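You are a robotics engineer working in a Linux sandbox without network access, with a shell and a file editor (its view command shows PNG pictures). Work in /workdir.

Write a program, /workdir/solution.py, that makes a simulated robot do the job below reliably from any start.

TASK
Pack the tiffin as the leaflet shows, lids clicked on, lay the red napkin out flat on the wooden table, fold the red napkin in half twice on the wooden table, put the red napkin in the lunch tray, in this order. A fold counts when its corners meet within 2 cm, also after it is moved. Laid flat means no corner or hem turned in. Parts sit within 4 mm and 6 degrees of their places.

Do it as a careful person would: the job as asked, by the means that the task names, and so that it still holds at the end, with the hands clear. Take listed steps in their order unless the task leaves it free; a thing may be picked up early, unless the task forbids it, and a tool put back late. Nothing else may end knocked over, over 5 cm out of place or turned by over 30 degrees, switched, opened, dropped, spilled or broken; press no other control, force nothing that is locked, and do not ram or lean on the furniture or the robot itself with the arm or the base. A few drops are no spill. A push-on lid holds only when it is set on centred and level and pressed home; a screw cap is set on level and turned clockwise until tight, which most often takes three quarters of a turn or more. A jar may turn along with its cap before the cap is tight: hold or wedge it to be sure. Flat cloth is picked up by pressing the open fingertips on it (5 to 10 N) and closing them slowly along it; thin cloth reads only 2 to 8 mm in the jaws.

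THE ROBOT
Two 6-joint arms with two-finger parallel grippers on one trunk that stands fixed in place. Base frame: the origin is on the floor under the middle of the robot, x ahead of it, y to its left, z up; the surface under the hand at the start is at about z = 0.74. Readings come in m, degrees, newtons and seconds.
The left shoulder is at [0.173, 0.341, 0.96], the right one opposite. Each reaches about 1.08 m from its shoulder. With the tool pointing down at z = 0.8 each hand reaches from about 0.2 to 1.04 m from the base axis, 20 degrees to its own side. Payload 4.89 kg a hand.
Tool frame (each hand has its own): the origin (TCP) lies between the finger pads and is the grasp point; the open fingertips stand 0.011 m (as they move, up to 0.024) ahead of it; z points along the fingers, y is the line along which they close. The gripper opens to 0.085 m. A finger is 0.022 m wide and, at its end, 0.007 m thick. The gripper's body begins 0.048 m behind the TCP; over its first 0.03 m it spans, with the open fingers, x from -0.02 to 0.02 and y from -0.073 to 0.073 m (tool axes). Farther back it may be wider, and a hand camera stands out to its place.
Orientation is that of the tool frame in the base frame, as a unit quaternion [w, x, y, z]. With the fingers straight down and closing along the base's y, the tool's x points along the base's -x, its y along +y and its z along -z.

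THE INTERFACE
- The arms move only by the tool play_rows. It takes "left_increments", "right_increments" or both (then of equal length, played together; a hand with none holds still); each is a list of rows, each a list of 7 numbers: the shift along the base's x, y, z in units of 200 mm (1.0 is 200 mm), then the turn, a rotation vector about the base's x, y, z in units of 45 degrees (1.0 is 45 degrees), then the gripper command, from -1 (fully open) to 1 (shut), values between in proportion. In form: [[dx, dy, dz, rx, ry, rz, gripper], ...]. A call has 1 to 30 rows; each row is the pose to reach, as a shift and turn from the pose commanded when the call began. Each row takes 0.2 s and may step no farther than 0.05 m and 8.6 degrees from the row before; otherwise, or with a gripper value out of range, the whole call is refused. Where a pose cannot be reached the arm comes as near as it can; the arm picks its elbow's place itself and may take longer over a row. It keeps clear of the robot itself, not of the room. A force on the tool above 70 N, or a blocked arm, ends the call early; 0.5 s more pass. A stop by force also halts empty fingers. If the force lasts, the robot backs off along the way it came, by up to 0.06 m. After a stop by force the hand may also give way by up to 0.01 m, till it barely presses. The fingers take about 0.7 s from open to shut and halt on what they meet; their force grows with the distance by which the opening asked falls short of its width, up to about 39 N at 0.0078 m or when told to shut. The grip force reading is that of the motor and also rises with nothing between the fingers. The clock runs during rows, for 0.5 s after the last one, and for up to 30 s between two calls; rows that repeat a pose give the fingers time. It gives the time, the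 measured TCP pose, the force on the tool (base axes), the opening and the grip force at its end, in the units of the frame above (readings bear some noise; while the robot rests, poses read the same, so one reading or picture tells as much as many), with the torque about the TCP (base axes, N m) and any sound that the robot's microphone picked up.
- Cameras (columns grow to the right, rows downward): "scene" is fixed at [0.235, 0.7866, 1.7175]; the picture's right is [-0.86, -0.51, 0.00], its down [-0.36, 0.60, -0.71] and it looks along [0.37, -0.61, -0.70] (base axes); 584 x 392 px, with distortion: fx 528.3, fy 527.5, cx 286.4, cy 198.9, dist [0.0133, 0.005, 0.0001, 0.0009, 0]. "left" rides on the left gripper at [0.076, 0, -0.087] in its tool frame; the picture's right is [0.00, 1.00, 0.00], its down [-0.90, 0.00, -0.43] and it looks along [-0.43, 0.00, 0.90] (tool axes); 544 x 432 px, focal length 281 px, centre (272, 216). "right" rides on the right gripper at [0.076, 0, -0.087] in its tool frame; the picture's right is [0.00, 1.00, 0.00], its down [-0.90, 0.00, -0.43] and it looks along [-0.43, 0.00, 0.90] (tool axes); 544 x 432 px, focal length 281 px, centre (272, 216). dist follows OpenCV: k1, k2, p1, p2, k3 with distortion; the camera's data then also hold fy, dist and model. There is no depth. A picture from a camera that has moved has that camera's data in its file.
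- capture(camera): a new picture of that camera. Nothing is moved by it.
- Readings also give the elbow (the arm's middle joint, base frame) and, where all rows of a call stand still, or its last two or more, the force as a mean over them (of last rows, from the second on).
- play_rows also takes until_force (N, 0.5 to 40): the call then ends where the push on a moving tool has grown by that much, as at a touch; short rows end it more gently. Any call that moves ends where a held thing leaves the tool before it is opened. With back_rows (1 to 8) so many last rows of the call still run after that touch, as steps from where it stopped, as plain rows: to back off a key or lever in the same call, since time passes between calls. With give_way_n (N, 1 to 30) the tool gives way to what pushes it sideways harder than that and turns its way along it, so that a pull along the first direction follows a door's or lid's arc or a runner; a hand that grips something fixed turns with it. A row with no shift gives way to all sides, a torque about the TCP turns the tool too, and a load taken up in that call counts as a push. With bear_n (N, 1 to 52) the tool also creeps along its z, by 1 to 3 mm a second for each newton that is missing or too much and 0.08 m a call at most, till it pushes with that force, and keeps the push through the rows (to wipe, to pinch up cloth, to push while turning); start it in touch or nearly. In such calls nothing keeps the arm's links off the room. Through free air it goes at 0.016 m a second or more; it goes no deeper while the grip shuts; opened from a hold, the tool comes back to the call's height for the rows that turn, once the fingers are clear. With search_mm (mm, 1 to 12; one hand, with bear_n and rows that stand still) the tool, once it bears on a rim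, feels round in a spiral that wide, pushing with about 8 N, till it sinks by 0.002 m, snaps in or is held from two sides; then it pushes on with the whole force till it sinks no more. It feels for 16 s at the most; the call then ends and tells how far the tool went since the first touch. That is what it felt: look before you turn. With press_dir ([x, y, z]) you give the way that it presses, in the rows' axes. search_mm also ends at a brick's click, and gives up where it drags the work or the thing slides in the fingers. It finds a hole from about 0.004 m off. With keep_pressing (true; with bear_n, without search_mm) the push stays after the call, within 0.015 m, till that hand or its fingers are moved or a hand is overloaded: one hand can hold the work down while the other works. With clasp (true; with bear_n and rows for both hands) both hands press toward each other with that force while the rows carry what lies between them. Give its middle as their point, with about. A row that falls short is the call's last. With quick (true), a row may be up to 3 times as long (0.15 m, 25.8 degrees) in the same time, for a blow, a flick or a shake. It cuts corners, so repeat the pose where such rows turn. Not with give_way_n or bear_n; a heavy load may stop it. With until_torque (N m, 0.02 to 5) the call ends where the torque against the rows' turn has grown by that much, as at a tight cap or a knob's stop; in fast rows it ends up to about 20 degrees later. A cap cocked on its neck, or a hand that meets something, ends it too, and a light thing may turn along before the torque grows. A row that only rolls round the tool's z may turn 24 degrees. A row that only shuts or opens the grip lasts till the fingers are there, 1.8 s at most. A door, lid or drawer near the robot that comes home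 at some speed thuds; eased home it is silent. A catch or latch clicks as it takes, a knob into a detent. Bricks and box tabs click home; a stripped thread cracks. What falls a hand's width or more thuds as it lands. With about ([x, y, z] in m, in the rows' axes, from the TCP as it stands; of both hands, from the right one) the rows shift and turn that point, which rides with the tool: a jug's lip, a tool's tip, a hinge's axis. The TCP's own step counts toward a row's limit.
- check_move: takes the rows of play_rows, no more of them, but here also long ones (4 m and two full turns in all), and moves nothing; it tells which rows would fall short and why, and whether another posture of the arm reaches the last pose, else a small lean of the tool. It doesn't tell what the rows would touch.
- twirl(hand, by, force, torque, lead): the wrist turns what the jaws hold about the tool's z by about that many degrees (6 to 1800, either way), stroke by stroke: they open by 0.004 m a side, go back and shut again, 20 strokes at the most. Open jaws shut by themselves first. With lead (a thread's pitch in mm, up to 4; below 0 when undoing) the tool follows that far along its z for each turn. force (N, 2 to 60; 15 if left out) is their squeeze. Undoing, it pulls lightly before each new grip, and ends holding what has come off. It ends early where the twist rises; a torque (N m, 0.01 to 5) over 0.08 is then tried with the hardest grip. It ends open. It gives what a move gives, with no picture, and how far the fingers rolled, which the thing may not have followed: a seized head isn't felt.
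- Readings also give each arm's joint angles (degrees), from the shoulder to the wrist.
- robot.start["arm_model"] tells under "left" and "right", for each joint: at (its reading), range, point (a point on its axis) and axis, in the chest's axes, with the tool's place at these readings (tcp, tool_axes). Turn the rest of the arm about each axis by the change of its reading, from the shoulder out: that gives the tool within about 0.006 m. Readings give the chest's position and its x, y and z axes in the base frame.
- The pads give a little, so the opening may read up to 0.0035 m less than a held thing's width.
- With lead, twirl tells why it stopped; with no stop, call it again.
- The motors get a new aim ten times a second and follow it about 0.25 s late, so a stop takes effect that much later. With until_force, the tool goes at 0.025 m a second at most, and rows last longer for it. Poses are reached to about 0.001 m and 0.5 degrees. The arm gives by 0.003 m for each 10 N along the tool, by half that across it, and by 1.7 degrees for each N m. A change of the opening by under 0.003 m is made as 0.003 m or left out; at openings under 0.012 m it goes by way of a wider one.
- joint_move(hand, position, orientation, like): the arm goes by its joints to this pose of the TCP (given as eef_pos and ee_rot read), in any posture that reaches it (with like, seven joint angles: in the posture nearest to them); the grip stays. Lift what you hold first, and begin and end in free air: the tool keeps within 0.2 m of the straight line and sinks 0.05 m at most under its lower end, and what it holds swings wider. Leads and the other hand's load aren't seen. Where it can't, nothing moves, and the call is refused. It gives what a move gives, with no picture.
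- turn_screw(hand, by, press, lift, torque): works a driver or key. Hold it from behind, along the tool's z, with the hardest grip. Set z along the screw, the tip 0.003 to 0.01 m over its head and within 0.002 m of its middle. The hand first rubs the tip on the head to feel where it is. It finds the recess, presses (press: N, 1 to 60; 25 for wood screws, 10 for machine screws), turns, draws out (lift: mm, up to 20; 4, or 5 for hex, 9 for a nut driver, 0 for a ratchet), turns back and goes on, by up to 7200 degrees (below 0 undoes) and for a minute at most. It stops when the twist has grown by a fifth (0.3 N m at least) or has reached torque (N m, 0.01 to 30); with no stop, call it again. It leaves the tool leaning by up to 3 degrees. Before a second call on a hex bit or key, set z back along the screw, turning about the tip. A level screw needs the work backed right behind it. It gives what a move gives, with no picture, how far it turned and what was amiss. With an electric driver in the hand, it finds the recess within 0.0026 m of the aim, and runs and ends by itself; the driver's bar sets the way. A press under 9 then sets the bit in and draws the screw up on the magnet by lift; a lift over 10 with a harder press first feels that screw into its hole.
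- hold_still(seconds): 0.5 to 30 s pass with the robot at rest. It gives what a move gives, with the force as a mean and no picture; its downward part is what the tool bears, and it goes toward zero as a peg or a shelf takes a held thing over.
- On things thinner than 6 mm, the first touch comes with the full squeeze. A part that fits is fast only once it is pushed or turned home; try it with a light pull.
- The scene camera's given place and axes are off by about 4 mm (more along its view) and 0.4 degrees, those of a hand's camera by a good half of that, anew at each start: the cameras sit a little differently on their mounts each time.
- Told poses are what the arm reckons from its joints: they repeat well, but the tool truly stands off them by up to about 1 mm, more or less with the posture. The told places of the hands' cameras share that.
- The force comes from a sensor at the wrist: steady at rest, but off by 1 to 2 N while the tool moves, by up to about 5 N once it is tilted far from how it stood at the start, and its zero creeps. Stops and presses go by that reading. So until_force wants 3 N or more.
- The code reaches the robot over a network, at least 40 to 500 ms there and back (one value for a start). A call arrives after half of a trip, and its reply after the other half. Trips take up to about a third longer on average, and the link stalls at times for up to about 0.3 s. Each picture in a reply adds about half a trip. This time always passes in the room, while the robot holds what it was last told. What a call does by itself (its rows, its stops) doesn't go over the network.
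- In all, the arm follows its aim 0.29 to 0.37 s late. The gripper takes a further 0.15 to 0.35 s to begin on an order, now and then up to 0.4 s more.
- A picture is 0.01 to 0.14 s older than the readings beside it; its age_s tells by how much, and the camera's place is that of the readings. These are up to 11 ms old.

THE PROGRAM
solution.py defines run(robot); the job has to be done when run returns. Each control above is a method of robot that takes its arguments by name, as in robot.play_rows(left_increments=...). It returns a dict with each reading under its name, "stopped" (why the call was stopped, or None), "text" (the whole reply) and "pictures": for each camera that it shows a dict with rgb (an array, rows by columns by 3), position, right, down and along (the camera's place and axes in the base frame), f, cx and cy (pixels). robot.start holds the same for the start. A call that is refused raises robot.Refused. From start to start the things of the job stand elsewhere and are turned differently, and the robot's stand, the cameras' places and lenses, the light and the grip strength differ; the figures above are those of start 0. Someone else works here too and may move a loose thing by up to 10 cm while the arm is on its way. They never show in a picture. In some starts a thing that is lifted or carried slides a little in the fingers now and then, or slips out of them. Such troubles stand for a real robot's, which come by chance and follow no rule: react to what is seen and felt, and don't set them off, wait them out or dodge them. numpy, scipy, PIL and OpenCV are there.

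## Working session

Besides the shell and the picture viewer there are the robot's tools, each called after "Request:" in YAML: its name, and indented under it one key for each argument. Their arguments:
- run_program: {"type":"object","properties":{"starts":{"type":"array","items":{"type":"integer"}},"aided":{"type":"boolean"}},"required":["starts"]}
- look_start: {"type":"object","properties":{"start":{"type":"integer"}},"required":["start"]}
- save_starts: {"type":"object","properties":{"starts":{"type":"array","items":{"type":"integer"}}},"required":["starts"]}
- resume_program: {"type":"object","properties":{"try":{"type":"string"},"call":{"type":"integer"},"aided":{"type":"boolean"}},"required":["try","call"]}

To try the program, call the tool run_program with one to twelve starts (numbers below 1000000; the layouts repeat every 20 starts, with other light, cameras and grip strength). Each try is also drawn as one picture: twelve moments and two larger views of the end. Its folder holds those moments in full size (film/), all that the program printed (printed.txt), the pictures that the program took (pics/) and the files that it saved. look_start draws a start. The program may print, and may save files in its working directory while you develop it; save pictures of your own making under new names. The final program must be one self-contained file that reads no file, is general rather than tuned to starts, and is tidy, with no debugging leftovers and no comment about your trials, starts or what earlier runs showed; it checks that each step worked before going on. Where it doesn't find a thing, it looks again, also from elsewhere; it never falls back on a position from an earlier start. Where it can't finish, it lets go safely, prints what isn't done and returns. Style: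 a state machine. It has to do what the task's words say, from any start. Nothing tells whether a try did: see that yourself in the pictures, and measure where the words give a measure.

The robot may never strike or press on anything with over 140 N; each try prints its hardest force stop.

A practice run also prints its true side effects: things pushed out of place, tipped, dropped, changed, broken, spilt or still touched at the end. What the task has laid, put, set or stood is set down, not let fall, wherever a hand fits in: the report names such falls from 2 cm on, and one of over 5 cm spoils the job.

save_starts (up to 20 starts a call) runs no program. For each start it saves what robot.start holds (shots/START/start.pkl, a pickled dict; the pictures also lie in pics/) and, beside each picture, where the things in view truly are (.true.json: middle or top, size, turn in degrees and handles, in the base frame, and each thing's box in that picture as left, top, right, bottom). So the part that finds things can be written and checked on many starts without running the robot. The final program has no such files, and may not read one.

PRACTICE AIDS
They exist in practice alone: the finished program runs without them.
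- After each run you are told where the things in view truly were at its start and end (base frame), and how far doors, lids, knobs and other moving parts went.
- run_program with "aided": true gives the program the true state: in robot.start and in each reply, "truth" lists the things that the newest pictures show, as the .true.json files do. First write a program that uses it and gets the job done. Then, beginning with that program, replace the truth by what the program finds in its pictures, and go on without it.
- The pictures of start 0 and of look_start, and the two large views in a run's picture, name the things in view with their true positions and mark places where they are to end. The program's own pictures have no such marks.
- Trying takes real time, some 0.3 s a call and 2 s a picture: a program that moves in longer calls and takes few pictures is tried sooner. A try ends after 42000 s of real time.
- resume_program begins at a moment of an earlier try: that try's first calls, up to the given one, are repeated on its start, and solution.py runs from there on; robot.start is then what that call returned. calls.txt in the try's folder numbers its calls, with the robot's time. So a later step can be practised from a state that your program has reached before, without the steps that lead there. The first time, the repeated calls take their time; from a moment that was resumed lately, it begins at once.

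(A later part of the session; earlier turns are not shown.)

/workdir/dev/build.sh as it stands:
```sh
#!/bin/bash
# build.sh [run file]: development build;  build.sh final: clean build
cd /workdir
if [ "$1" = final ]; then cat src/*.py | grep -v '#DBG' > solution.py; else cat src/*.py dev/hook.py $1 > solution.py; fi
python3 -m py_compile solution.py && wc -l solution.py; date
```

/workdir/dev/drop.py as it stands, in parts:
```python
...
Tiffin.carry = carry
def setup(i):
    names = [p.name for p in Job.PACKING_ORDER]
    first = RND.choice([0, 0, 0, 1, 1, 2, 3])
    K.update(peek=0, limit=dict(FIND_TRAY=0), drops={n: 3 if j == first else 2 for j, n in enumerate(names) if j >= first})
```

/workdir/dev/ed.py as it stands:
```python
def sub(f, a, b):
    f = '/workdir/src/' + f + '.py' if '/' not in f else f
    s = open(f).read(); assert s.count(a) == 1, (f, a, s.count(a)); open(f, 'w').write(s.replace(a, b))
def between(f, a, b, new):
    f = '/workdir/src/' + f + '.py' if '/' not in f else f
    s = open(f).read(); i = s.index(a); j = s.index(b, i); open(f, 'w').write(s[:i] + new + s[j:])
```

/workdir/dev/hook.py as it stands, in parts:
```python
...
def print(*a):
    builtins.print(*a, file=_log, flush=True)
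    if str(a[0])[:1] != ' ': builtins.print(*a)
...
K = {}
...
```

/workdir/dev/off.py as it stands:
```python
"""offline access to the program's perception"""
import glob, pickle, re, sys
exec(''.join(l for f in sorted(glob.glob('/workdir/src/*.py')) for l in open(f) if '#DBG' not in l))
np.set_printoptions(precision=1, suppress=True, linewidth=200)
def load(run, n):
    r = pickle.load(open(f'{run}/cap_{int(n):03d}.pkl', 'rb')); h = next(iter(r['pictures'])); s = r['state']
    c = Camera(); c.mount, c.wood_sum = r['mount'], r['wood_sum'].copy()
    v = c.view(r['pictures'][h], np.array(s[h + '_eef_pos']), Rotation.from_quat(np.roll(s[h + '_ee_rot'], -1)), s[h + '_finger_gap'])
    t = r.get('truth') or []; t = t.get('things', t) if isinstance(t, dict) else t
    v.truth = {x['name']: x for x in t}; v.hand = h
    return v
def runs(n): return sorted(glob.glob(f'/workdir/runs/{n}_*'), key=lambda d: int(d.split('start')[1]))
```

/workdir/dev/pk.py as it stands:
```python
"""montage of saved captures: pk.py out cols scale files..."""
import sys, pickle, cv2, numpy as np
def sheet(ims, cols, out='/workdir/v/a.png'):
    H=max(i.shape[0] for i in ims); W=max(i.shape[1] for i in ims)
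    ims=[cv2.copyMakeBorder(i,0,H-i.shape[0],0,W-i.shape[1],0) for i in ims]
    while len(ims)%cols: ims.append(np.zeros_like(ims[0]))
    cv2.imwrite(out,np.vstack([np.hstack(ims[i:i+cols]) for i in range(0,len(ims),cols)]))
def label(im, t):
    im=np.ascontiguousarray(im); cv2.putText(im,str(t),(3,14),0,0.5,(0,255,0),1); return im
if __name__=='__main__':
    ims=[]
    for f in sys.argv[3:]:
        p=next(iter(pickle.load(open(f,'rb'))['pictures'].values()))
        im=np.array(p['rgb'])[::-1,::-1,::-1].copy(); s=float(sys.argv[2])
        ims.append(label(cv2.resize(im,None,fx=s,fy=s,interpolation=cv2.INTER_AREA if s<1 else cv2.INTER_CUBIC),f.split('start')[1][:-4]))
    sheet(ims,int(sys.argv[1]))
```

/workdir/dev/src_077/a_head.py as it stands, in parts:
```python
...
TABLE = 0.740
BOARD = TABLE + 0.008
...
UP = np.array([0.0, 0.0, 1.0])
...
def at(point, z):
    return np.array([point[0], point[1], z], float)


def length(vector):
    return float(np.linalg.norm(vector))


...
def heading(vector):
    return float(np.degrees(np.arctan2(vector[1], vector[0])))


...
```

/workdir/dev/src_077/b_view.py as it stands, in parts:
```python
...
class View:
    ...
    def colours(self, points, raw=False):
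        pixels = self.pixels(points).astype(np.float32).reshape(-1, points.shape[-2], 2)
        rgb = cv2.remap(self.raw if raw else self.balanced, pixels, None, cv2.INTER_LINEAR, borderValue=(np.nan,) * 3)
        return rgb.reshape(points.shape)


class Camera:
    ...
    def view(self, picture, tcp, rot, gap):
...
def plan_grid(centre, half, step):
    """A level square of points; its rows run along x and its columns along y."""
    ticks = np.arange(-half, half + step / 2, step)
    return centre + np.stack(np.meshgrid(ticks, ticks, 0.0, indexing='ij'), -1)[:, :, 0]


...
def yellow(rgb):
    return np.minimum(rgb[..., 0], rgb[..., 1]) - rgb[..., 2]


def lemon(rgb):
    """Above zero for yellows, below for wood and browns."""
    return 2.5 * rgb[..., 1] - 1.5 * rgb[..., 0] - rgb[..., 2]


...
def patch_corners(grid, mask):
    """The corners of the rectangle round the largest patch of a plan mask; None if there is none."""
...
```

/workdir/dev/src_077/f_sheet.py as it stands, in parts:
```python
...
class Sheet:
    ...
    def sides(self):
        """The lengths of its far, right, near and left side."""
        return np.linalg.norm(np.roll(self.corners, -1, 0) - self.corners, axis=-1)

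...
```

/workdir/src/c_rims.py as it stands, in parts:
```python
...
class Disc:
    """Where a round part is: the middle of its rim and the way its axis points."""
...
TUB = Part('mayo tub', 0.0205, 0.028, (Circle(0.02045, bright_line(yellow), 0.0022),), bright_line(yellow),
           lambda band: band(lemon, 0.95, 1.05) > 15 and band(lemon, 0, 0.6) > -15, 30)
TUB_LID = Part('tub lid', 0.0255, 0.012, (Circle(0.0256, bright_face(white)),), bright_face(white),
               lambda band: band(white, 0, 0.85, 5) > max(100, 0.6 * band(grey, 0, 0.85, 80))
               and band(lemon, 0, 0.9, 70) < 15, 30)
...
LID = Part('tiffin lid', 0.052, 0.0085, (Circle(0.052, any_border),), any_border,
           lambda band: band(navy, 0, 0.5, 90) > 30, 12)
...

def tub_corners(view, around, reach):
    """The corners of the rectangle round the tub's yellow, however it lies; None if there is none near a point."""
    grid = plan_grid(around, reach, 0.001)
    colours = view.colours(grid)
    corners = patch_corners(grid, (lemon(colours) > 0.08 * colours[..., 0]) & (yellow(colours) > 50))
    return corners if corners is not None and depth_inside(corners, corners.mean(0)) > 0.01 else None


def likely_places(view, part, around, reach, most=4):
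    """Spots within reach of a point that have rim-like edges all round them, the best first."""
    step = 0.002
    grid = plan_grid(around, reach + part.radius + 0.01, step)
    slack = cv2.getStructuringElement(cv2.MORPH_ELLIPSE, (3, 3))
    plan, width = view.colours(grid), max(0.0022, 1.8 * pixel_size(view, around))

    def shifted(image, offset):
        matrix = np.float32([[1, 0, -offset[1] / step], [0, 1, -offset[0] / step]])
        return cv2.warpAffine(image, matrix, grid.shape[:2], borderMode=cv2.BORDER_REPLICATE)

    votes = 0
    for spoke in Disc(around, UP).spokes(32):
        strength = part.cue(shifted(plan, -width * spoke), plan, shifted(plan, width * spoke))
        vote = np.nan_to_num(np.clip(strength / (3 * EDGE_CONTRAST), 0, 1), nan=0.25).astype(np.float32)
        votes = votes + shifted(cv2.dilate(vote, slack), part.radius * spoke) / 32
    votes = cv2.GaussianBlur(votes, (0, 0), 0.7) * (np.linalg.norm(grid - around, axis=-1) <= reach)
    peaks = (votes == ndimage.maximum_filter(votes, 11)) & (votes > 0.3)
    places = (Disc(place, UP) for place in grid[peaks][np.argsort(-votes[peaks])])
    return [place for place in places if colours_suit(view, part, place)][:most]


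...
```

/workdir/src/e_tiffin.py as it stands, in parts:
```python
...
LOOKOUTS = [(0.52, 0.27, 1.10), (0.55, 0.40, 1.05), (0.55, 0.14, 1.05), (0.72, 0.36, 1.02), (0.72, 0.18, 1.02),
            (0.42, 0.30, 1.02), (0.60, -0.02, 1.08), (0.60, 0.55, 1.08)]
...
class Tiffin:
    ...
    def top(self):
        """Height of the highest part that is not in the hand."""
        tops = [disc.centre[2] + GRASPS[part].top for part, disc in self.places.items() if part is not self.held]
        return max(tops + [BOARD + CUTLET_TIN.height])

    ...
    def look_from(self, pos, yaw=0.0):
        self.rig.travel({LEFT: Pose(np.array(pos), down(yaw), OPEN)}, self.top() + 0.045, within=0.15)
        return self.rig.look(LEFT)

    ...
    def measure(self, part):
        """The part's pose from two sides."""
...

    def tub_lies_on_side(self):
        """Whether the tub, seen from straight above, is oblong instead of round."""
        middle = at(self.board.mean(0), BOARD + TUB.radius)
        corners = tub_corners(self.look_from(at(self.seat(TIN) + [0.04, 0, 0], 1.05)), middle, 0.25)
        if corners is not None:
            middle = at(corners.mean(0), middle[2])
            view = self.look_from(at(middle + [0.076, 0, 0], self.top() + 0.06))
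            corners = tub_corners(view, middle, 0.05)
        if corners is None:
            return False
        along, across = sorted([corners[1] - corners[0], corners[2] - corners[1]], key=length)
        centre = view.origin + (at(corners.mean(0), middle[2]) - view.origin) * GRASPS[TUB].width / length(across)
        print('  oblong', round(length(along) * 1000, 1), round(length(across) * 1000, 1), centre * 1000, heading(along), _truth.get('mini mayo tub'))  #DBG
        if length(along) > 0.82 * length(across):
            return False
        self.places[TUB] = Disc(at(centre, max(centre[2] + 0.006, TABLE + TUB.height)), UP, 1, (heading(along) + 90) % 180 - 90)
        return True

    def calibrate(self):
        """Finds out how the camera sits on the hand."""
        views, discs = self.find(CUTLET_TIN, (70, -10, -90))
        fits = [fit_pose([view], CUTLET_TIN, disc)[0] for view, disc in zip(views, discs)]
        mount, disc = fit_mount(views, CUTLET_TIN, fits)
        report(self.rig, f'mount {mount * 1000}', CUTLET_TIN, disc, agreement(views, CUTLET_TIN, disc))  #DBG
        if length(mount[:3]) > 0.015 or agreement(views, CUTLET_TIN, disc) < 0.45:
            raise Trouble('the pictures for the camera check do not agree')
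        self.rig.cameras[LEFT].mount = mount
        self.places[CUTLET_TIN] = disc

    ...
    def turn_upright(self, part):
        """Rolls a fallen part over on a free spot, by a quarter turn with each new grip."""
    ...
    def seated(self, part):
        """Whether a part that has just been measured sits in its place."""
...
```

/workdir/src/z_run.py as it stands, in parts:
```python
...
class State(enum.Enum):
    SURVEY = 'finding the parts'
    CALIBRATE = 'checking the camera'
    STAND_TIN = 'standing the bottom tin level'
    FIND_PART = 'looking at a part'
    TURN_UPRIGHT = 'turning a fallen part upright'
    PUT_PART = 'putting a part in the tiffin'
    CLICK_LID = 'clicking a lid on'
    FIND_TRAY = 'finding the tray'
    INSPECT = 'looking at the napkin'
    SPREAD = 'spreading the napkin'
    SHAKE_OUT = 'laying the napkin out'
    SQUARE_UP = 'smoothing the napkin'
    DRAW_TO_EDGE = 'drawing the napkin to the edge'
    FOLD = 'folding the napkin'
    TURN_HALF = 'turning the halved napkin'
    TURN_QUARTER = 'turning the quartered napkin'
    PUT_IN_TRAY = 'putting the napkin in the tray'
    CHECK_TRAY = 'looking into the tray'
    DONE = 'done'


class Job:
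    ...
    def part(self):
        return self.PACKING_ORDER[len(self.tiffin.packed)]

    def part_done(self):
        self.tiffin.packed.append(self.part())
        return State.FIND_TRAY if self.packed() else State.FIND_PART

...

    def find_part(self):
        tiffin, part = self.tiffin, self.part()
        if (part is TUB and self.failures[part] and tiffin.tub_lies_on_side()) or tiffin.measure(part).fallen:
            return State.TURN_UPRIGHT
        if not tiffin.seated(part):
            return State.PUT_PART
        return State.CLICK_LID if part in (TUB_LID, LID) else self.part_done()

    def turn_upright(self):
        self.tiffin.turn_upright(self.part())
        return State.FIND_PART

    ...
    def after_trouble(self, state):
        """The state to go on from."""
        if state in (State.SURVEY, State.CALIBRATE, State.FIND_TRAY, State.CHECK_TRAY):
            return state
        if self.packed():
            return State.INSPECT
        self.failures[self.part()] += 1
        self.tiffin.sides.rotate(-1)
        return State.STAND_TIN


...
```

View /workdir/runs/078_start7/film.png

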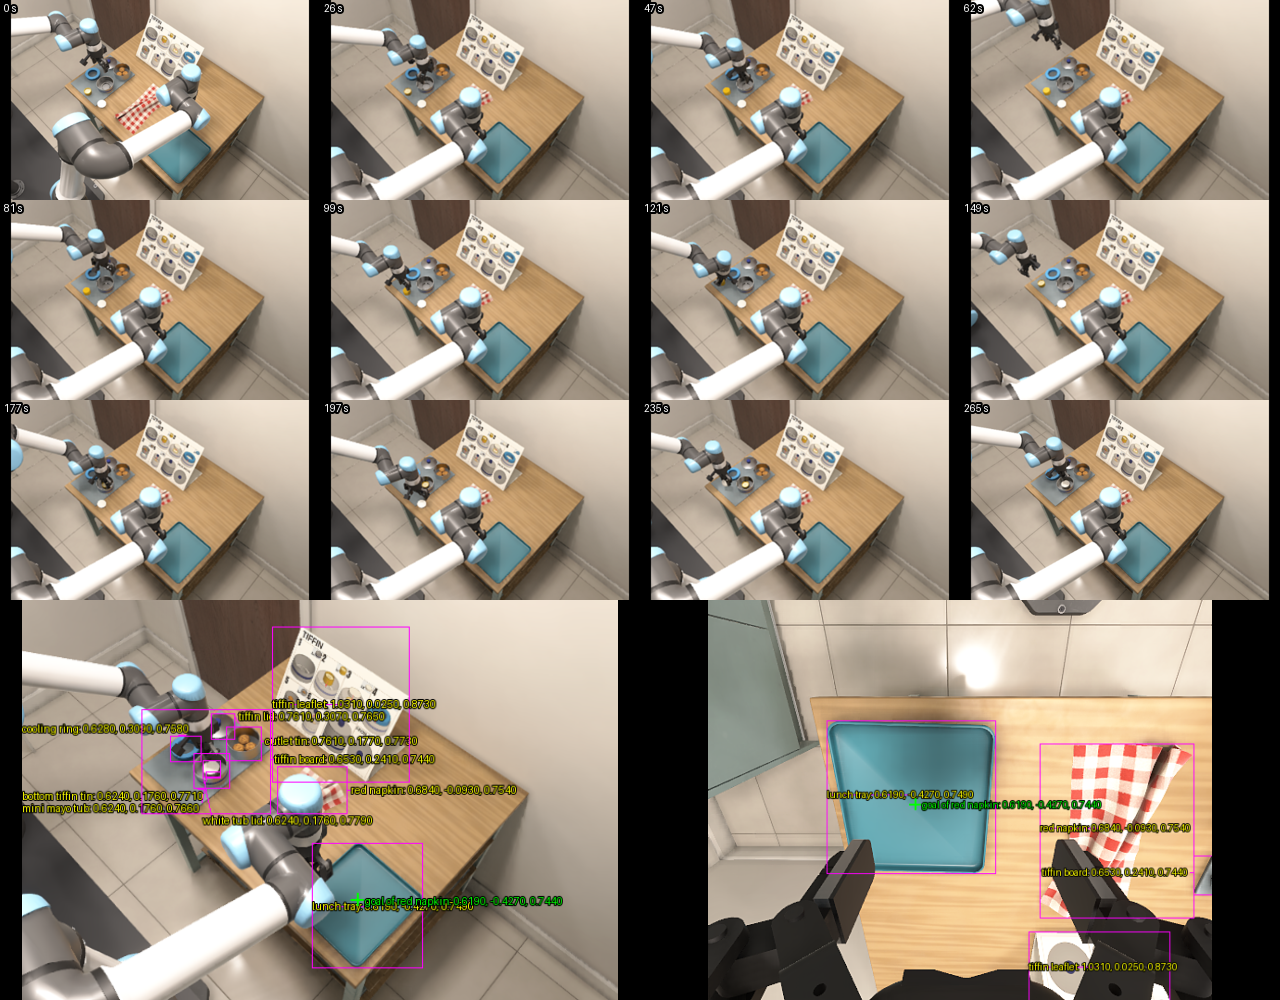

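```bash
cd /workdir/dev && cat > t2.py <<'E'
from off import *
from pk import sheet,label
import random
random.seed(1)
ims=[]
items=[('../runs/078_start7',9),('../runs/076_start7',15),('../runs/076_start7',19),('../runs/076_start14',15),('../runs/076_start18',13),('../runs/076_start18',12),('../runs/075_start52',30),('../runs/078_start7',8)]
for run,n in items:
    v=load(run,n); c=np.array(v.truth['mini mayo tub']['centre'])
    g=plan_grid(c,0.08 if n!=8 else 0.32,0.0005 if n!=8 else 0.002); col=v.colours(g); r=col[...,0]
    if n==9:
        for i in range(120,205,12): print(col[160,i], lemon(col[160,i]), col[i,160])
    m=(lemon(col)+0.5*yellow(col)>0.3*r)&(yellow(col)>40)
    im=np.nan_to_num(col).clip(0,255).astype(np.uint8)[...,::-1].copy()
    cs=cv2.findContours(m.astype(np.uint8),cv2.RETR_LIST,cv2.CHAIN_APPROX_NONE)[0]; cv2.drawContours(im,cs,-1,(255,0,0))
    ims.append(label(im,f'{run[-7:]} {n}'))
sheet(ims,4)
E
python3 t2.py
```

```text
[242.3 245.6 237.3] 13.257446 [240.6 243.6 176. ]
[241.8 245.7 225.5] 25.938171 [241.2 244.6 183.3]
[242.2 246.4 211. ] 41.710297 [241.5 245.3 187.7]
[241.5 245.3 196.9] 54.132507 [240.5 244.4 191.1]
[240.7 244.6 185. ] 65.40663 [241.2 245.1 194.7]
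[240.3 244.4 177.5] 73.11371 [240.5 244.  197.7]
[240.1 243.6 173.2] 75.50044 [240.9 244.9 202. ]
[200.6 174.  104.7] 29.341919 [227.1 204.6 120.7]
```

View /workdir/v/a.png

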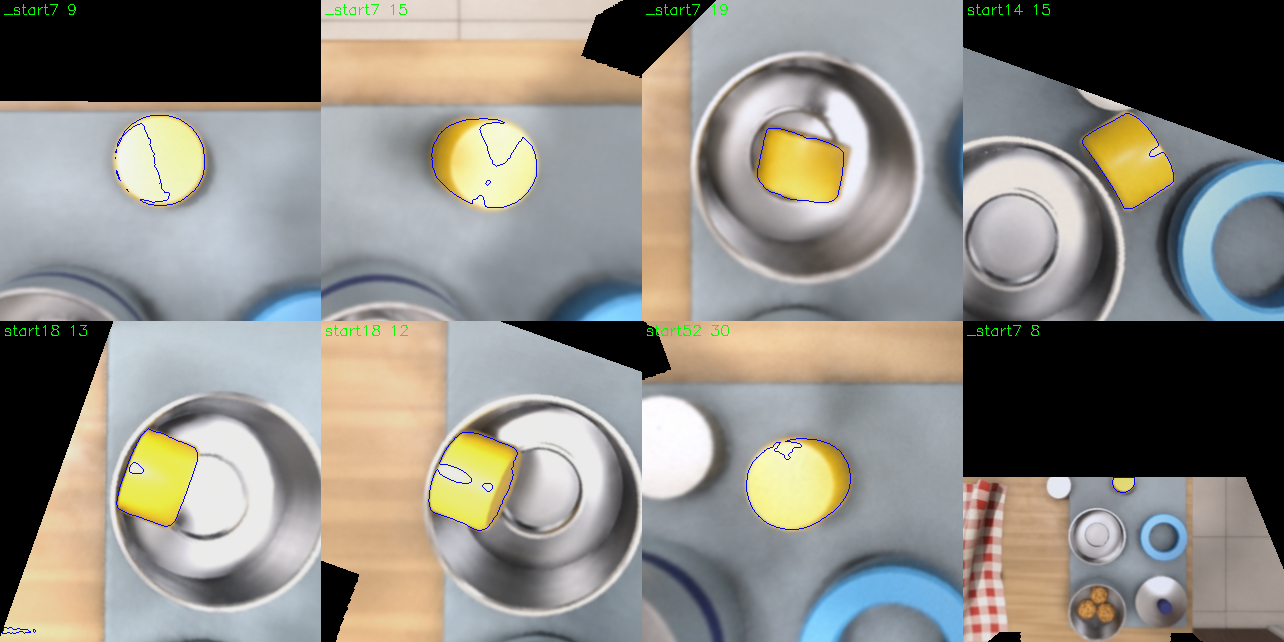

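```bash
cd /workdir/dev && cat > e1.py <<'E'
from ed import *
between('c_rims', 'def tub_corners(', 'def likely_places(', '''def lying_tub(view, around, reach):
    """Where to grip a tub that shows as a yellow oblong near a point, with the oblong's proportion; else None."""
    grid = plan_grid(at(around, BOARD + TUB.radius), reach, 0.001)
    colours = view.colours(grid)
    corners = patch_corners(grid, (lemon(colours) > 5) & (yellow(colours) > 0.4 * colours[..., 0]))
    if corners is None:
        return None
    along, across = sorted([corners[1] - corners[0], corners[2] - corners[1]], key=length)
    if length(along) < 0.02 or not 0.036 < length(across) < 0.062:
        return None
    centre = view.origin + (at(corners.mean(0), grid[0, 0, 2]) - view.origin) * 0.043 / length(across)
    print('  oblong', round(length(along) * 1000, 1), round(length(across) * 1000, 1), centre * 1000, heading(along), _truth.get('mini mayo tub'))  #DBG
    grip = Disc(at(centre, max(centre[2] + 0.006, TABLE + TUB.height)), UP, 1, (heading(along) + 90) % 180 - 90)
    return grip, length(along) / length(across)


''')
between('e_tiffin', '    def tub_lies_on_side(', '    def calibrate(', '''    def tub_lies_on_side(self):
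        """Whether the tub is found as a yellow patch that is oblong from straight above."""
        for lookout in LOOKOUTS:
            found = lying_tub(self.look_from(lookout), lookout, 0.2)
            for _ in range(2):
                if found:
                    middle = found[0].centre
                    found = lying_tub(self.look_from(at(middle + [0.076, 0, 0], self.top() + 0.07)), middle, 0.05)
            if found and found[1] < 0.85:
                self.places[TUB] = found[0]
                return True
        return False

''')
sub('z_run', "    TURN_UPRIGHT = ", "    SEEK_TUB = 'seeking a tub that has rolled'\n    TURN_UPRIGHT = ")
between('z_run', '    def find_part(self):', "    def turn_upright(self)", '''    def find_part(self):
        if self.tiffin.measure(self.part()).fallen:
            return State.TURN_UPRIGHT
        if not self.tiffin.seated(self.part()):
            return State.PUT_PART
        return State.CLICK_LID if self.part() in (TUB_LID, LID) else self.part_done()

    def seek_tub(self):
        return State.TURN_UPRIGHT if self.tiffin.tub_lies_on_side() else State.STAND_TIN

''')
sub('z_run', '''        self.tiffin.sides.rotate(-1)
        return State.STAND_TIN''', '''        self.tiffin.sides.rotate(-1)
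        return State.SEEK_TUB if state is State.FIND_PART and self.part() is TUB else State.STAND_TIN''')
E
python3 e1.py; cat > y.py <<'E'
E
python3 - <<'E'
s=open('/workdir/dev/drop.py').read()
s=s[:s.index('def setup(i):')]+'''def setup(i):
    K.update(peek2=1, limit=dict(FIND_TRAY=0, TURN_UPRIGHT=5, STAND_TIN=7), until=2, drops={'mayo tub': 2, 'tub lid': 1})
'''
open('/workdir/dev/drop.py','w').write(s)
E
cd ..; dev/build.sh dev/drop.py
```

```text
1901 solution.py
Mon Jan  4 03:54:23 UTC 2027
```

Request:
run_program:
  starts: [0,1,2,4,5,6,7,9,11,14,18,19]
  aided: true

```text
start 0: the program ran to its end; ended at 805 s after 348 calls; force stops 0; side effects: none; picture: runs/079_start0/film.png
truly, at the start (base frame, m): bottom tiffin tin middle [0.676, 0.269, 0.771], turned -90.0 degrees; mini mayo tub middle [0.575, 0.343, 0.762], turned 104.0 degrees; cooling ring middle [0.681, 0.401, 0.758], turned -90.0 degrees; cutlet tin middle [0.814, 0.269, 0.773], turned -90.0 degrees; white tub lid middle [0.556, 0.26, 0.755], turned -48.0 degrees; tiffin lid middle [0.814, 0.399, 0.765], turned -90.0 degrees; red napkin middle [0.734, 0.007, 0.754], its own corners [[0.901, 0.091, 0.741], [0.894, -0.089, 0.744], [0.569, -0.078, 0.741], [0.573, 0.087, 0.742]], 40% lying open; wooden table top [0.892, 0.005, 0.74], turned -90.0 degrees; lunch tray top [0.665, -0.324, 0.744], turned -89.0 degrees; lunch tray middle [0.665, -0.324, 0.749], turned -89.0 degrees
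truly, at the end (base frame, m): bottom tiffin tin middle [0.676, 0.269, 0.771], turned -90.0 degrees; mini mayo tub middle [0.677, 0.268, 0.766], turned -156.0 degrees; cooling ring middle [0.681, 0.401, 0.758], turned -90.0 degrees; cutlet tin middle [0.814, 0.269, 0.773], turned -90.0 degrees; white tub lid middle [0.642, 0.272, 0.778], turned -92.0 degrees; tiffin lid middle [0.814, 0.399, 0.765], turned -90.0 degrees; red napkin middle [0.734, 0.007, 0.754], its own corners [[0.901, 0.091, 0.741], [0.894, -0.089, 0.744], [0.569, -0.078, 0.741], [0.573, 0.087, 0.742]], 40% lying open; lunch tray top [0.665, -0.324, 0.744], turned -89.0 degrees; lunch tray middle [0.665, -0.324, 0.749], turned -89.0 degrees
While putting a part in the tiffin: the mayo tub slipped out of the fingers
While putting a part in the tiffin: the mayo tub slipped out of the fingers
While putting a part in the tiffin: the tub lid slipped out of the fingers
While looking at a part: the tub lid is not to be seen
While looking at a part: the tub lid is not to be seen
While looking at a part: the tub lid is not to be seen
While putting a part in the tiffin: the tub lid is not between the fingers
While looking at a part: the tub lid is not to be seen
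While putting a part in the tiffin: the tub lid is not between the fingers
While looking at a part: the tub lid is not to be seen
STOPPED STAND_TIN

start 1: the program ran to its end; ended at 895 s after 408 calls; force stops 0; side effects: none; picture: runs/079_start1/film.png
truly, at the start (base frame, m): bottom tiffin tin middle [0.576, 0.119, 0.771], turned -90.0 degrees; mini mayo tub middle [0.446, 0.218, 0.762], turned -34.0 degrees; cooling ring middle [0.581, 0.251, 0.758], turned -90.0 degrees; cutlet tin middle [0.714, 0.119, 0.773], turned -90.0 degrees; white tub lid middle [0.471, 0.113, 0.755], turned 20.0 degrees; tiffin lid middle [0.714, 0.249, 0.765], turned -90.0 degrees; red napkin middle [0.634, -0.143, 0.754], its own corners [[0.801, -0.059, 0.741], [0.794, -0.238, 0.744], [0.469, -0.228, 0.741], [0.473, -0.063, 0.742]], 40% lying open; wooden table top [0.793, -0.145, 0.74], turned -90.0 degrees; lunch tray top [0.591, -0.473, 0.744], turned -90.0 degrees; tiffin board middle [0.606, 0.183, 0.744], turned -90.0 degrees; lunch tray middle [0.591, -0.473, 0.749], turned -90.0 degrees; tiffin leaflet middle [0.981, -0.025, 0.873], turned -90.0 degrees
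truly, at the end (base frame, m): bottom tiffin tin middle [0.577, 0.12, 0.771], turned -90.0 degrees; cooling ring middle [0.581, 0.251, 0.758], turned -90.0 degrees; cutlet tin middle [0.714, 0.119, 0.773], turned -90.0 degrees; white tub lid middle [0.577, 0.121, 0.779], turned 117.0 degrees; tiffin lid middle [0.714, 0.249, 0.765], turned -90.0 degrees; red napkin middle [0.634, -0.143, 0.754], its own corners [[0.801, -0.059, 0.741], [0.794, -0.238, 0.744], [0.469, -0.228, 0.741], [0.473, -0.063, 0.742]], 40% lying open; wooden table top [0.793, -0.145, 0.74], turned -90.0 degrees; lunch tray top [0.591, -0.473, 0.744], turned -90.0 degrees; tiffin board middle [0.606, 0.183, 0.744], turned -90.0 degrees; lunch tray middle [0.591, -0.473, 0.749], turned -90.0 degrees; tiffin leaflet middle [0.981, -0.025, 0.873], turned -90.0 degrees
While putting a part in the tiffin: the mayo tub slipped out of the fingers
While looking at a part: the pictures of the mayo tub do not agree
While turning a fallen part upright: the mayo tub is not between the fingers
While looking at a part: the pictures of the mayo tub do not agree
While looking at a part: the mayo tub is not to be seen
While putting a part in the tiffin: the mayo tub slipped out of the fingers
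While putting a part in the tiffin: the tub lid slipped out of the fingers
While looking at a part: the tub lid is not to be seen
While looking at a part: the tub lid is not to be seen
SEARCHED tub lid [-0.1  0.3  0.1]
REACHED

start 2: the program ran to its end; ended at 399 s after 229 calls; force stops 0; side effects: none; picture: runs/079_start2/film.png
truly, at the start (base frame, m): bottom tiffin tin middle [0.626, 0.169, 0.771], turned -90.0 degrees; mini mayo tub middle [0.539, 0.349, 0.762], turned -172.0 degrees; cooling ring middle [0.631, 0.301, 0.758], turned -90.0 degrees; cutlet tin middle [0.764, 0.169, 0.773], turned -90.0 degrees; white tub lid middle [0.492, 0.264, 0.755], turned -20.0 degrees; tiffin lid middle [0.764, 0.299, 0.765], turned -90.0 degrees; red napkin middle [0.684, -0.093, 0.754], its own corners [[0.851, -0.009, 0.741], [0.844, -0.188, 0.744], [0.519, -0.178, 0.741], [0.523, -0.013, 0.742]], 40% lying open; lunch tray top [0.641, -0.423, 0.744], turned -90.0 degrees; tiffin board middle [0.656, 0.233, 0.744], turned -90.0 degrees; lunch tray middle [0.641, -0.423, 0.749], turned -90.0 degrees
truly, at the end (base frame, m): bottom tiffin tin middle [0.627, 0.169, 0.771], turned -90.0 degrees; cooling ring middle [0.631, 0.301, 0.758], turned -90.0 degrees; cutlet tin middle [0.764, 0.169, 0.773], turned -90.0 degrees; white tub lid middle [0.627, 0.168, 0.779], turned 139.0 degrees; tiffin lid middle [0.764, 0.299, 0.765], turned -90.0 degrees; red napkin middle [0.684, -0.093, 0.754], its own corners [[0.851, -0.009, 0.741], [0.844, -0.188, 0.744], [0.519, -0.178, 0.741], [0.523, -0.013, 0.742]], 40% lying open; lunch tray top [0.641, -0.423, 0.744], turned -90.0 degrees; tiffin board middle [0.656, 0.233, 0.744], turned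 -90.0 degrees; lunch tray middle [0.641, -0.423, 0.749], turned -90.0 degrees; tiffin leaflet middle [1.031, 0.025, 0.873], turned -90.0 degrees
While putting a part in the tiffin: the mayo tub slipped out of the fingers
While putting a part in the tiffin: the mayo tub slipped out of the fingers
While putting a part in the tiffin: the tub lid slipped out of the fingers
REACHED

start 4: the program ran to its end; ended at 293 s after 163 calls; force stops 0; side effects: none; picture: runs/079_start4/film.png
truly, at the start (base frame, m): bottom tiffin tin middle [0.724, 0.168, 0.771], turned -91.0 degrees; mini mayo tub middle [0.609, 0.326, 0.762], turned 130.0 degrees; cooling ring middle [0.732, 0.3, 0.758], turned -91.0 degrees; cutlet tin middle [0.862, 0.166, 0.773], turned -91.0 degrees; white tub lid middle [0.597, 0.097, 0.751], turned -172.0 degrees; tiffin lid middle [0.864, 0.296, 0.765], turned -91.0 degrees; red napkin middle [0.784, -0.093, 0.754], its own corners [[0.951, -0.009, 0.741], [0.944, -0.189, 0.744], [0.619, -0.178, 0.741], [0.623, -0.013, 0.742]], 40% lying open; wooden table top [0.942, -0.095, 0.74], turned -90.0 degrees; lunch tray top [0.741, -0.423, 0.744], turned -90.0 degrees; tiffin board middle [0.755, 0.232, 0.744], turned -91.0 degrees
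truly, at the end (base frame, m): bottom tiffin tin middle [0.724, 0.168, 0.771], turned -91.0 degrees; cooling ring middle [0.732, 0.3, 0.758], turned -91.0 degrees; cutlet tin middle [0.862, 0.166, 0.773], turned -91.0 degrees; white tub lid middle [0.726, 0.169, 0.779], turned -167.0 degrees; tiffin lid middle [0.865, 0.296, 0.765], turned -91.0 degrees; red napkin middle [0.784, -0.093, 0.754], its own corners [[0.951, -0.009, 0.741], [0.944, -0.189, 0.744], [0.619, -0.178, 0.741], [0.623, -0.013, 0.742]], 40% lying open; lunch tray top [0.741, -0.423, 0.744], turned -90.0 degrees; tiffin board middle [0.755, 0.232, 0.744], turned -91.0 degrees; lunch tray middle [0.741, -0.423, 0.749], turned -90.0 degrees; tiffin leaflet middle [1.131, 0.025, 0.873], turned -90.0 degrees
While putting a part in the tiffin: the mayo tub slipped out of the fingers
While putting a part in the tiffin: the mayo tub slipped out of the fingers
While putting a part in the tiffin: the tub lid slipped out of the fingers
REACHED

start 5: the program ran to its end; ended at 669 s after 359 calls; force stops 0; side effects: none; picture: runs/079_start5/film.png
truly, at the start (base frame, m): bottom tiffin tin middle [0.726, 0.277, 0.771], turned -90.0 degrees; mini mayo tub middle [0.581, 0.424, 0.759], turned 161.0 degrees; cooling ring middle [0.731, 0.409, 0.758], turned -90.0 degrees; cutlet tin middle [0.864, 0.277, 0.773], turned -90.0 degrees; white tub lid middle [0.592, 0.307, 0.755], turned -14.0 degrees; tiffin lid middle [0.864, 0.407, 0.765], turned -90.0 degrees; red napkin middle [0.784, 0.007, 0.754], its own corners [[0.951, 0.091, 0.741], [0.944, -0.089, 0.744], [0.619, -0.078, 0.741], [0.623, 0.087, 0.742]], 40% lying open; wooden table top [0.942, 0.005, 0.74],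 turned -90.0 degrees; lunch tray top [0.741, -0.323, 0.744], turned -90.0 degrees; lunch tray middle [0.741, -0.323, 0.749], turned -90.0 degrees; tiffin board middle [0.756, 0.341, 0.744], turned -90.0 degrees
truly, at the end (base frame, m): bottom tiffin tin middle [0.726, 0.277, 0.771], turned -90.0 degrees; mini mayo tub middle [0.727, 0.276, 0.766], turned -149.0 degrees; cooling ring middle [0.731, 0.409, 0.758], turned -90.0 degrees; cutlet tin middle [0.864, 0.277, 0.773], turned -90.0 degrees; white tub lid middle [0.727, 0.276, 0.779], turned 120.0 degrees; tiffin lid middle [0.864, 0.407, 0.765], turned -90.0 degrees; red napkin middle [0.784, 0.007, 0.754], its own corners [[0.951, 0.091, 0.741], [0.944, -0.089, 0.744], [0.619, -0.078, 0.741], [0.623, 0.087, 0.742]], 40% lying open; wooden table top [0.942, 0.005, 0.74], turned -90.0 degrees; lunch tray top [0.741, -0.323, 0.744], turned -90.0 degrees; tiffin board middle [0.756, 0.341, 0.744], turned -90.0 degrees; lunch tray middle [0.741, -0.323, 0.749], turned -90.0 degrees; tiffin leaflet middle [1.131, 0.125, 0.873], turned -90.0 degrees
While putting a part in the tiffin: the mayo tub slipped out of the fingers
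While looking at a part: the pictures of the mayo tub do not agree
While looking at a part: the mayo tub is not to be seen
While putting a part in the tiffin: the mayo tub slipped out of the fingers
While looking at a part: the mayo tub is not to be seen
While putting a part in the tiffin: the tub lid slipped out of the fingers
REACHED

start 6: the program ran to its end; ended at 144 s after 95 calls; force stops 0; side effects: none; picture: runs/079_start6/film.png
truly, at the start (base frame, m): bottom tiffin tin middle [0.626, 0.219, 0.771], turned -90.0 degrees; mini mayo tub middle [0.507, 0.302, 0.762], turned -4.0 degrees; cooling ring middle [0.631, 0.351, 0.758], turned -90.0 degrees; cutlet tin middle [0.764, 0.219, 0.773], turned -90.0 degrees; white tub lid middle [0.507, 0.149, 0.752], turned -59.0 degrees; tiffin lid middle [0.764, 0.349, 0.765], turned -90.0 degrees; red napkin middle [0.684, -0.043, 0.754], its own corners [[0.851, 0.041, 0.741], [0.844, -0.139, 0.744], [0.519, -0.128, 0.741], [0.523, 0.037, 0.742]], 40% lying open; wooden table top [0.842, -0.045, 0.74], turned -90.0 degrees; lunch tray top [0.641, -0.373, 0.744], turned -90.0 degrees; tiffin board middle [0.656, 0.283, 0.744], turned -90.0 degrees; lunch tray middle [0.641, -0.373, 0.749], turned -90.0 degrees; tiffin leaflet middle [1.031, 0.075, 0.873], turned -90.0 degrees
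truly, at the end (base frame, m): bottom tiffin tin middle [0.626, 0.219, 0.771], turned -90.0 degrees; mini mayo tub middle [0.627, 0.218, 0.766], turned 5.0 degrees; cooling ring middle [0.631, 0.351, 0.758], turned -90.0 degrees; cutlet tin middle [0.764, 0.219, 0.773], turned -90.0 degrees; white tub lid middle [0.627, 0.218, 0.779], turned -63.0 degrees; tiffin lid middle [0.764, 0.349, 0.765], turned -90.0 degrees; red napkin middle [0.684, -0.043, 0.754], its own corners [[0.851, 0.041, 0.741], [0.844, -0.139, 0.744], [0.519, -0.128, 0.741], [0.523, 0.037, 0.742]], 40% lying open; wooden table top [0.842, -0.045, 0.74], turned -90.0 degrees; lunch tray top [0.641, -0.373, 0.744], turned -90.0 degrees; tiffin board middle [0.656, 0.283, 0.744], turned -90.0 degrees; lunch tray middle [0.641, -0.373, 0.749], turned -90.0 degrees; tiffin leaflet middle [1.031, 0.075, 0.873], turned -90.0 degrees
While putting a part in the tiffin: the mayo tub slipped out of the fingers
While putting a part in the tiffin: the tub lid slipped out of the fingers
REACHED

start 7: the program ran to its end; ended at 272 s after 162 calls; force stops 0; side effects: none; picture: runs/079_start7/film.png
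truly, at the start (base frame, m): bottom tiffin tin middle [0.623, 0.177, 0.771], turned -90.0 degrees; mini mayo tub middle [0.519, 0.22, 0.762], turned -166.0 degrees; cooling ring middle [0.628, 0.309, 0.758], turned -90.0 degrees; cutlet tin middle [0.761, 0.177, 0.773], turned -90.0 degrees; white tub lid middle [0.524, 0.099, 0.751], turned 71.0 degrees; tiffin lid middle [0.761, 0.307, 0.765], turned -90.0 degrees; red napkin middle [0.684, -0.093, 0.754], its own corners [[0.851, -0.009, 0.741], [0.844, -0.188, 0.744], [0.519, -0.178, 0.741], [0.523, -0.013, 0.742]], 40% lying open; wooden table top [0.843, -0.095, 0.74], turned -90.0 degrees; lunch tray top [0.619, -0.427, 0.744], turned -92.0 degrees; tiffin board middle [0.653, 0.241, 0.744], turned -90.0 degrees; lunch tray middle [0.619, -0.427, 0.749], turned -92.0 degrees
truly, at the end (base frame, m): bottom tiffin tin middle [0.624, 0.176, 0.771], turned -90.0 degrees; cooling ring middle [0.628, 0.309, 0.758], turned -90.0 degrees; cutlet tin middle [0.761, 0.177, 0.773], turned -90.0 degrees; white tub lid middle [0.623, 0.176, 0.779], turned 72.0 degrees; tiffin lid middle [0.761, 0.307, 0.765], turned -90.0 degrees; red napkin middle [0.684, -0.093, 0.754], its own corners [[0.851, -0.009, 0.741], [0.844, -0.188, 0.744], [0.519, -0.178, 0.741], [0.523, -0.013, 0.742]], 40% lying open; wooden table top [0.843, -0.095, 0.74], turned -90.0 degrees; lunch tray top [0.619, -0.427, 0.744], turned -92.0 degrees; tiffin board middle [0.653, 0.241, 0.744], turned -90.0 degrees; lunch tray middle [0.619, -0.427, 0.749], turned -92.0 degrees; tiffin leaflet middle [1.031, 0.025, 0.873], turned -90.0 degrees
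While putting a part in the tiffin: the mayo tub slipped out of the fingers
While putting a part in the tiffin: the mayo tub slipped out of the fingers
While putting a part in the tiffin: the tub lid slipped out of the fingers
REACHED

start 9: the program ran to its end; ended at 146 s after 95 calls; force stops 0; side effects: none; picture: runs/079_start9/film.png
truly, at the start (base frame, m): bottom tiffin tin middle [0.526, 0.319, 0.771], turned -90.0 degrees; mini mayo tub middle [0.425, 0.401, 0.762], turned -75.0 degrees; cooling ring middle [0.531, 0.451, 0.758], turned -90.0 degrees; cutlet tin middle [0.664, 0.319, 0.773], turned -90.0 degrees; white tub lid middle [0.389, 0.257, 0.751], turned -57.0 degrees; tiffin lid middle [0.664, 0.449, 0.765], turned -90.0 degrees; red napkin middle [0.584, 0.057, 0.754], its own corners [[0.751, 0.141, 0.741], [0.744, -0.039, 0.744], [0.419, -0.028, 0.741], [0.423, 0.137, 0.742]], 40% lying open; wooden table top [0.742, 0.055, 0.74], turned -90.0 degrees; lunch tray top [0.541, -0.273, 0.744], turned -90.0 degrees; tiffin board middle [0.556, 0.383, 0.744], turned -90.0 degrees; lunch tray middle [0.541, -0.273, 0.749], turned -90.0 degrees; tiffin leaflet middle [0.931, 0.175, 0.873], turned -90.0 degrees
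truly, at the end (base frame, m): bottom tiffin tin middle [0.526, 0.319, 0.771], turned -90.0 degrees; cooling ring middle [0.531, 0.451, 0.758], turned -90.0 degrees; cutlet tin middle [0.664, 0.319, 0.773], turned -90.0 degrees; white tub lid middle [0.528, 0.319, 0.779], turned -61.0 degrees; tiffin lid middle [0.664, 0.449, 0.765], turned -90.0 degrees; red napkin middle [0.584, 0.057, 0.754], its own corners [[0.751, 0.141, 0.741], [0.744, -0.039, 0.744], [0.419, -0.028, 0.741], [0.423, 0.137, 0.742]], 40% lying open; wooden table top [0.742, 0.055, 0.74], turned -90.0 degrees; lunch tray top [0.541, -0.273, 0.744], turned -90.0 degrees; tiffin board middle [0.556, 0.383, 0.744], turned -90.0 degrees; lunch tray middle [0.541, -0.273, 0.749], turned -90.0 degrees; tiffin leaflet middle [0.931, 0.175, 0.873], turned -90.0 degrees
While putting a part in the tiffin: the mayo tub slipped out of the fingers
While putting a part in the tiffin: the tub lid slipped out of the fingers
REACHED

start 11: the program ran to its end; ended at 308 s after 182 calls; force stops 0; side effects: none; picture: runs/079_start11/film.png
truly, at the start (base frame, m): bottom tiffin tin middle [0.577, 0.217, 0.771], turned -87.0 degrees; mini mayo tub middle [0.472, 0.372, 0.762], turned -89.0 degrees; cooling ring middle [0.575, 0.349, 0.758], turned -87.0 degrees; cutlet tin middle [0.715, 0.224, 0.773], turned -87.0 degrees; white tub lid middle [0.438, 0.252, 0.754], turned 176.0 degrees; tiffin lid middle [0.708, 0.354, 0.765], turned -87.0 degrees; red napkin middle [0.634, -0.043, 0.754], its own corners [[0.801, 0.041, 0.741], [0.794, -0.138, 0.744], [0.469, -0.128, 0.741], [0.473, 0.037, 0.742]], 40% lying open; wooden table top [0.793, -0.045, 0.74], turned -90.0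 degrees; lunch tray top [0.591, -0.373, 0.744], turned -90.0 degrees; tiffin board middle [0.604, 0.282, 0.744], turned -87.0 degrees; lunch tray middle [0.591, -0.373, 0.749], turned -90.0 degrees; tiffin leaflet middle [0.981, 0.075, 0.873], turned -90.0 degrees
truly, at the end (base frame, m): bottom tiffin tin middle [0.578, 0.217, 0.771], turned -87.0 degrees; mini mayo tub middle [0.579, 0.217, 0.766], turned 91.0 degrees; cooling ring middle [0.576, 0.349, 0.758], turned -87.0 degrees; cutlet tin middle [0.715, 0.224, 0.773], turned -87.0 degrees; white tub lid middle [0.579, 0.217, 0.779], turned 171.0 degrees; tiffin lid middle [0.708, 0.354, 0.765], turned -87.0 degrees; red napkin middle [0.634, -0.043, 0.754], its own corners [[0.801, 0.041, 0.741], [0.794, -0.138, 0.744], [0.469, -0.128, 0.741], [0.473, 0.037, 0.742]], 40% lying open; wooden table top [0.793, -0.045, 0.74], turned -90.0 degrees; lunch tray top [0.591, -0.373, 0.744], turned -90.0 degrees; tiffin board middle [0.604, 0.282, 0.744], turned -87.0 degrees; lunch tray middle [0.591, -0.373, 0.749], turned -90.0 degrees; tiffin leaflet middle [0.981, 0.075, 0.873], turned -90.0 degrees
While putting a part in the tiffin: the mayo tub slipped out of the fingers
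While looking at a part: the mayo tub is not to be seen
While putting a part in the tiffin: the mayo tub slipped out of the fingers
While putting a part in the tiffin: the tub lid slipped out of the fingers
REACHED

start 14: the program ran to its end; ended at 260 s after 134 calls; force stops 0; side effects: none; picture: runs/079_start14/film.png
truly, at the start (base frame, m): bottom tiffin tin middle [0.676, 0.269, 0.771], turned -90.0 degrees; mini mayo tub middle [0.549, 0.452, 0.762], turned -115.0 degrees; cooling ring middle [0.681, 0.401, 0.758], turned -90.0 degrees; cutlet tin middle [0.814, 0.269, 0.773], turned -90.0 degrees; white tub lid middle [0.582, 0.325, 0.755], turned 83.0 degrees; tiffin lid middle [0.814, 0.399, 0.765], turned -90.0 degrees; red napkin middle [0.734, 0.007, 0.754], its own corners [[0.901, 0.091, 0.741], [0.894, -0.089, 0.744], [0.569, -0.078, 0.741], [0.573, 0.087, 0.742]], 40% lying open; wooden table top [0.892, 0.005, 0.74], turned -90.0 degrees; lunch tray top [0.691, -0.323, 0.744], turned -90.0 degrees; tiffin board middle [0.706, 0.333, 0.744], turned -90.0 degrees; lunch tray middle [0.691, -0.323, 0.749], turned -90.0 degrees
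truly, at the end (base frame, m): bottom tiffin tin middle [0.662, 0.282, 0.771], turned -96.0 degrees; mini mayo tub middle [0.624, 0.346, 0.762], turned -115.0 degrees; cooling ring middle [0.681, 0.401, 0.758], turned -90.0 degrees; cutlet tin middle [0.814, 0.269, 0.773], turned -90.0 degrees; white tub lid middle [0.582, 0.325, 0.755], turned 83.0 degrees; tiffin lid middle [0.814, 0.399, 0.765], turned -90.0 degrees; red napkin middle [0.734, 0.007, 0.754], its own corners [[0.901, 0.091, 0.741], [0.894, -0.089, 0.744], [0.569, -0.078, 0.741], [0.573, 0.087, 0.742]], 40% lying open; wooden table top [0.892, 0.005, 0.74], turned -90.0 degrees; lunch tray top [0.691, -0.323, 0.744], turned -90.0 degrees; tiffin board middle [0.706, 0.333, 0.744], turned -90.0 degrees; lunch tray middle [0.691, -0.323, 0.749], turned -90.0 degrees
While putting a part in the tiffin: the mayo tub slipped out of the fingers
While putting a part in the tiffin: the jaws did not close on the mayo tub
While putting a part in the tiffin: the jaws did not close on the mayo tub
While putting a part in the tiffin: the jaws did not close on the mayo tub
While putting a part in the tiffin: the jaws did not close on the mayo tub
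While putting a part in the tiffin: the jaws did not close on the mayo tub
While putting a part in the tiffin: the jaws did not close on the mayo tub
STOPPED STAND_TIN

start 18: the program ran to its end; ended at 509 s after 248 calls; force stops 0; side effects: none; picture: runs/079_start18/film.png
truly, at the start (base frame, m): bottom tiffin tin middle [0.625, 0.214, 0.771], turned -91.0 degrees; mini mayo tub middle [0.501, 0.302, 0.762], turned 57.0 degrees; cooling ring middle [0.632, 0.346, 0.758], turned -91.0 degrees; cutlet tin middle [0.763, 0.212, 0.773], turned -91.0 degrees; white tub lid middle [0.488, 0.162, 0.752], turned -99.0 degrees; tiffin lid middle [0.765, 0.342, 0.765], turned -91.0 degrees; red napkin middle [0.684, -0.043, 0.754], its own corners [[0.851, 0.041, 0.741], [0.844, -0.139, 0.744], [0.519, -0.128, 0.741], [0.523, 0.037, 0.742]], 40% lying open; wooden table top [0.842, -0.045, 0.74], turned -90.0 degrees; lunch tray top [0.641, -0.373, 0.744], turned -90.0 degrees; tiffin board middle [0.656, 0.277, 0.744], turned -91.0 degrees; lunch tray middle [0.641, -0.373, 0.749], turned -90.0 degrees
truly, at the end (base frame, m): bottom tiffin tin middle [0.625, 0.214, 0.771], turned -91.0 degrees; mini mayo tub middle [0.626, 0.212, 0.766], turned 56.0 degrees; cooling ring middle [0.632, 0.346, 0.758], turned -91.0 degrees; cutlet tin middle [0.763, 0.212, 0.773], turned -91.0 degrees; white tub lid middle [0.6, 0.24, 0.778], turned -142.0 degrees; tiffin lid middle [0.765, 0.342, 0.765], turned -91.0 degrees; red napkin middle [0.684, -0.043, 0.754], its own corners [[0.851, 0.041, 0.741], [0.844, -0.139, 0.744], [0.519, -0.128, 0.741], [0.523, 0.037, 0.742]], 40% lying open; lunch tray top [0.641, -0.373, 0.744], turned -90.0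 degrees; tiffin board middle [0.656, 0.277, 0.744], turned -91.0 degrees; lunch tray middle [0.641, -0.373, 0.749], turned -90.0 degrees
While putting a part in the tiffin: the mayo tub slipped out of the fingers
While putting a part in the tiffin: the tub lid slipped out of the fingers
While looking at a part: the pictures of the tub lid do not agree
While putting a part in the tiffin: the tub lid is not between the fingers
While looking at a part: the tub lid is not to be seen
While looking at a part: the pictures of the tub lid do not agree
While looking at a part: the pictures of the tub lid do not agree
While looking at a part: the tub lid is not to be seen
While looking at a part: the pictures of the tub lid do not agree
STOPPED STAND_TIN

start 19: the program ran to its end; ended at 725 s after 342 calls; force stops 0; side effects: tiffin pot on the floor; picture: runs/079_start19/film.png
truly, at the start (base frame, m): bottom tiffin tin middle [0.576, 0.169, 0.771], turned -90.0 degrees; mini mayo tub middle [0.449, 0.321, 0.762], turned 167.0 degrees; cooling ring middle [0.581, 0.301, 0.758], turned -90.0 degrees; cutlet tin middle [0.714, 0.169, 0.773], turned -90.0 degrees; white tub lid middle [0.444, 0.11, 0.752], turned -18.0 degrees; tiffin lid middle [0.714, 0.299, 0.765], turned -90.0 degrees; red napkin middle [0.634, -0.093, 0.754], its own corners [[0.801, -0.009, 0.741], [0.794, -0.188, 0.744], [0.469, -0.178, 0.741], [0.473, -0.013, 0.742]], 40% lying open; wooden table top [0.793, -0.095, 0.74], turned -90.0 degrees; lunch tray top [0.591, -0.423, 0.744], turned -90.0 degrees; tiffin board middle [0.606, 0.233, 0.744], turned -90.0 degrees; lunch tray middle [0.591, -0.423, 0.749], turned -90.0 degrees
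truly, at the end (base frame, m): bottom tiffin tin middle [0.576, 0.169, 0.771], turned -90.0 degrees; mini mayo tub middle [0.506, 0.25, 0.014], turned -28.0 degrees; cooling ring middle [0.581, 0.301, 0.758], turned -90.0 degrees; cutlet tin middle [0.714, 0.169, 0.773], turned -90.0 degrees; white tub lid middle [0.444, 0.11, 0.752], turned -18.0 degrees; tiffin lid middle [0.714, 0.299, 0.765], turned -90.0 degrees; red napkin middle [0.634, -0.093, 0.754], its own corners [[0.801, -0.009, 0.741], [0.794, -0.188, 0.744], [0.469, -0.178, 0.741], [0.473, -0.013, 0.742]], 40% lying open; wooden table top [0.793, -0.095, 0.74], turned -90.0 degrees; lunch tray top [0.591, -0.423, 0.744], turned -90.0 degrees; lunch tray middle [0.591, -0.423, 0.749], turned -90.0 degrees
While putting a part in the tiffin: the mayo tub slipped out of the fingers
While looking at a part: the pictures of the mayo tub do not agree
While looking at a part: the mayo tub is not to be seen
While putting a part in the tiffin: the mayo tub slipped out of the fingers
While looking at a part: the mayo tub is not to be seen
While looking at a part: the pictures of the mayo tub do not agree
While looking at a part: the mayo tub is not to be seen
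While looking at a part: the pictures of the mayo tub do not agree
While looking at a part: the pictures of the mayo tub do not agree
STOPPED STAND_TIN
```

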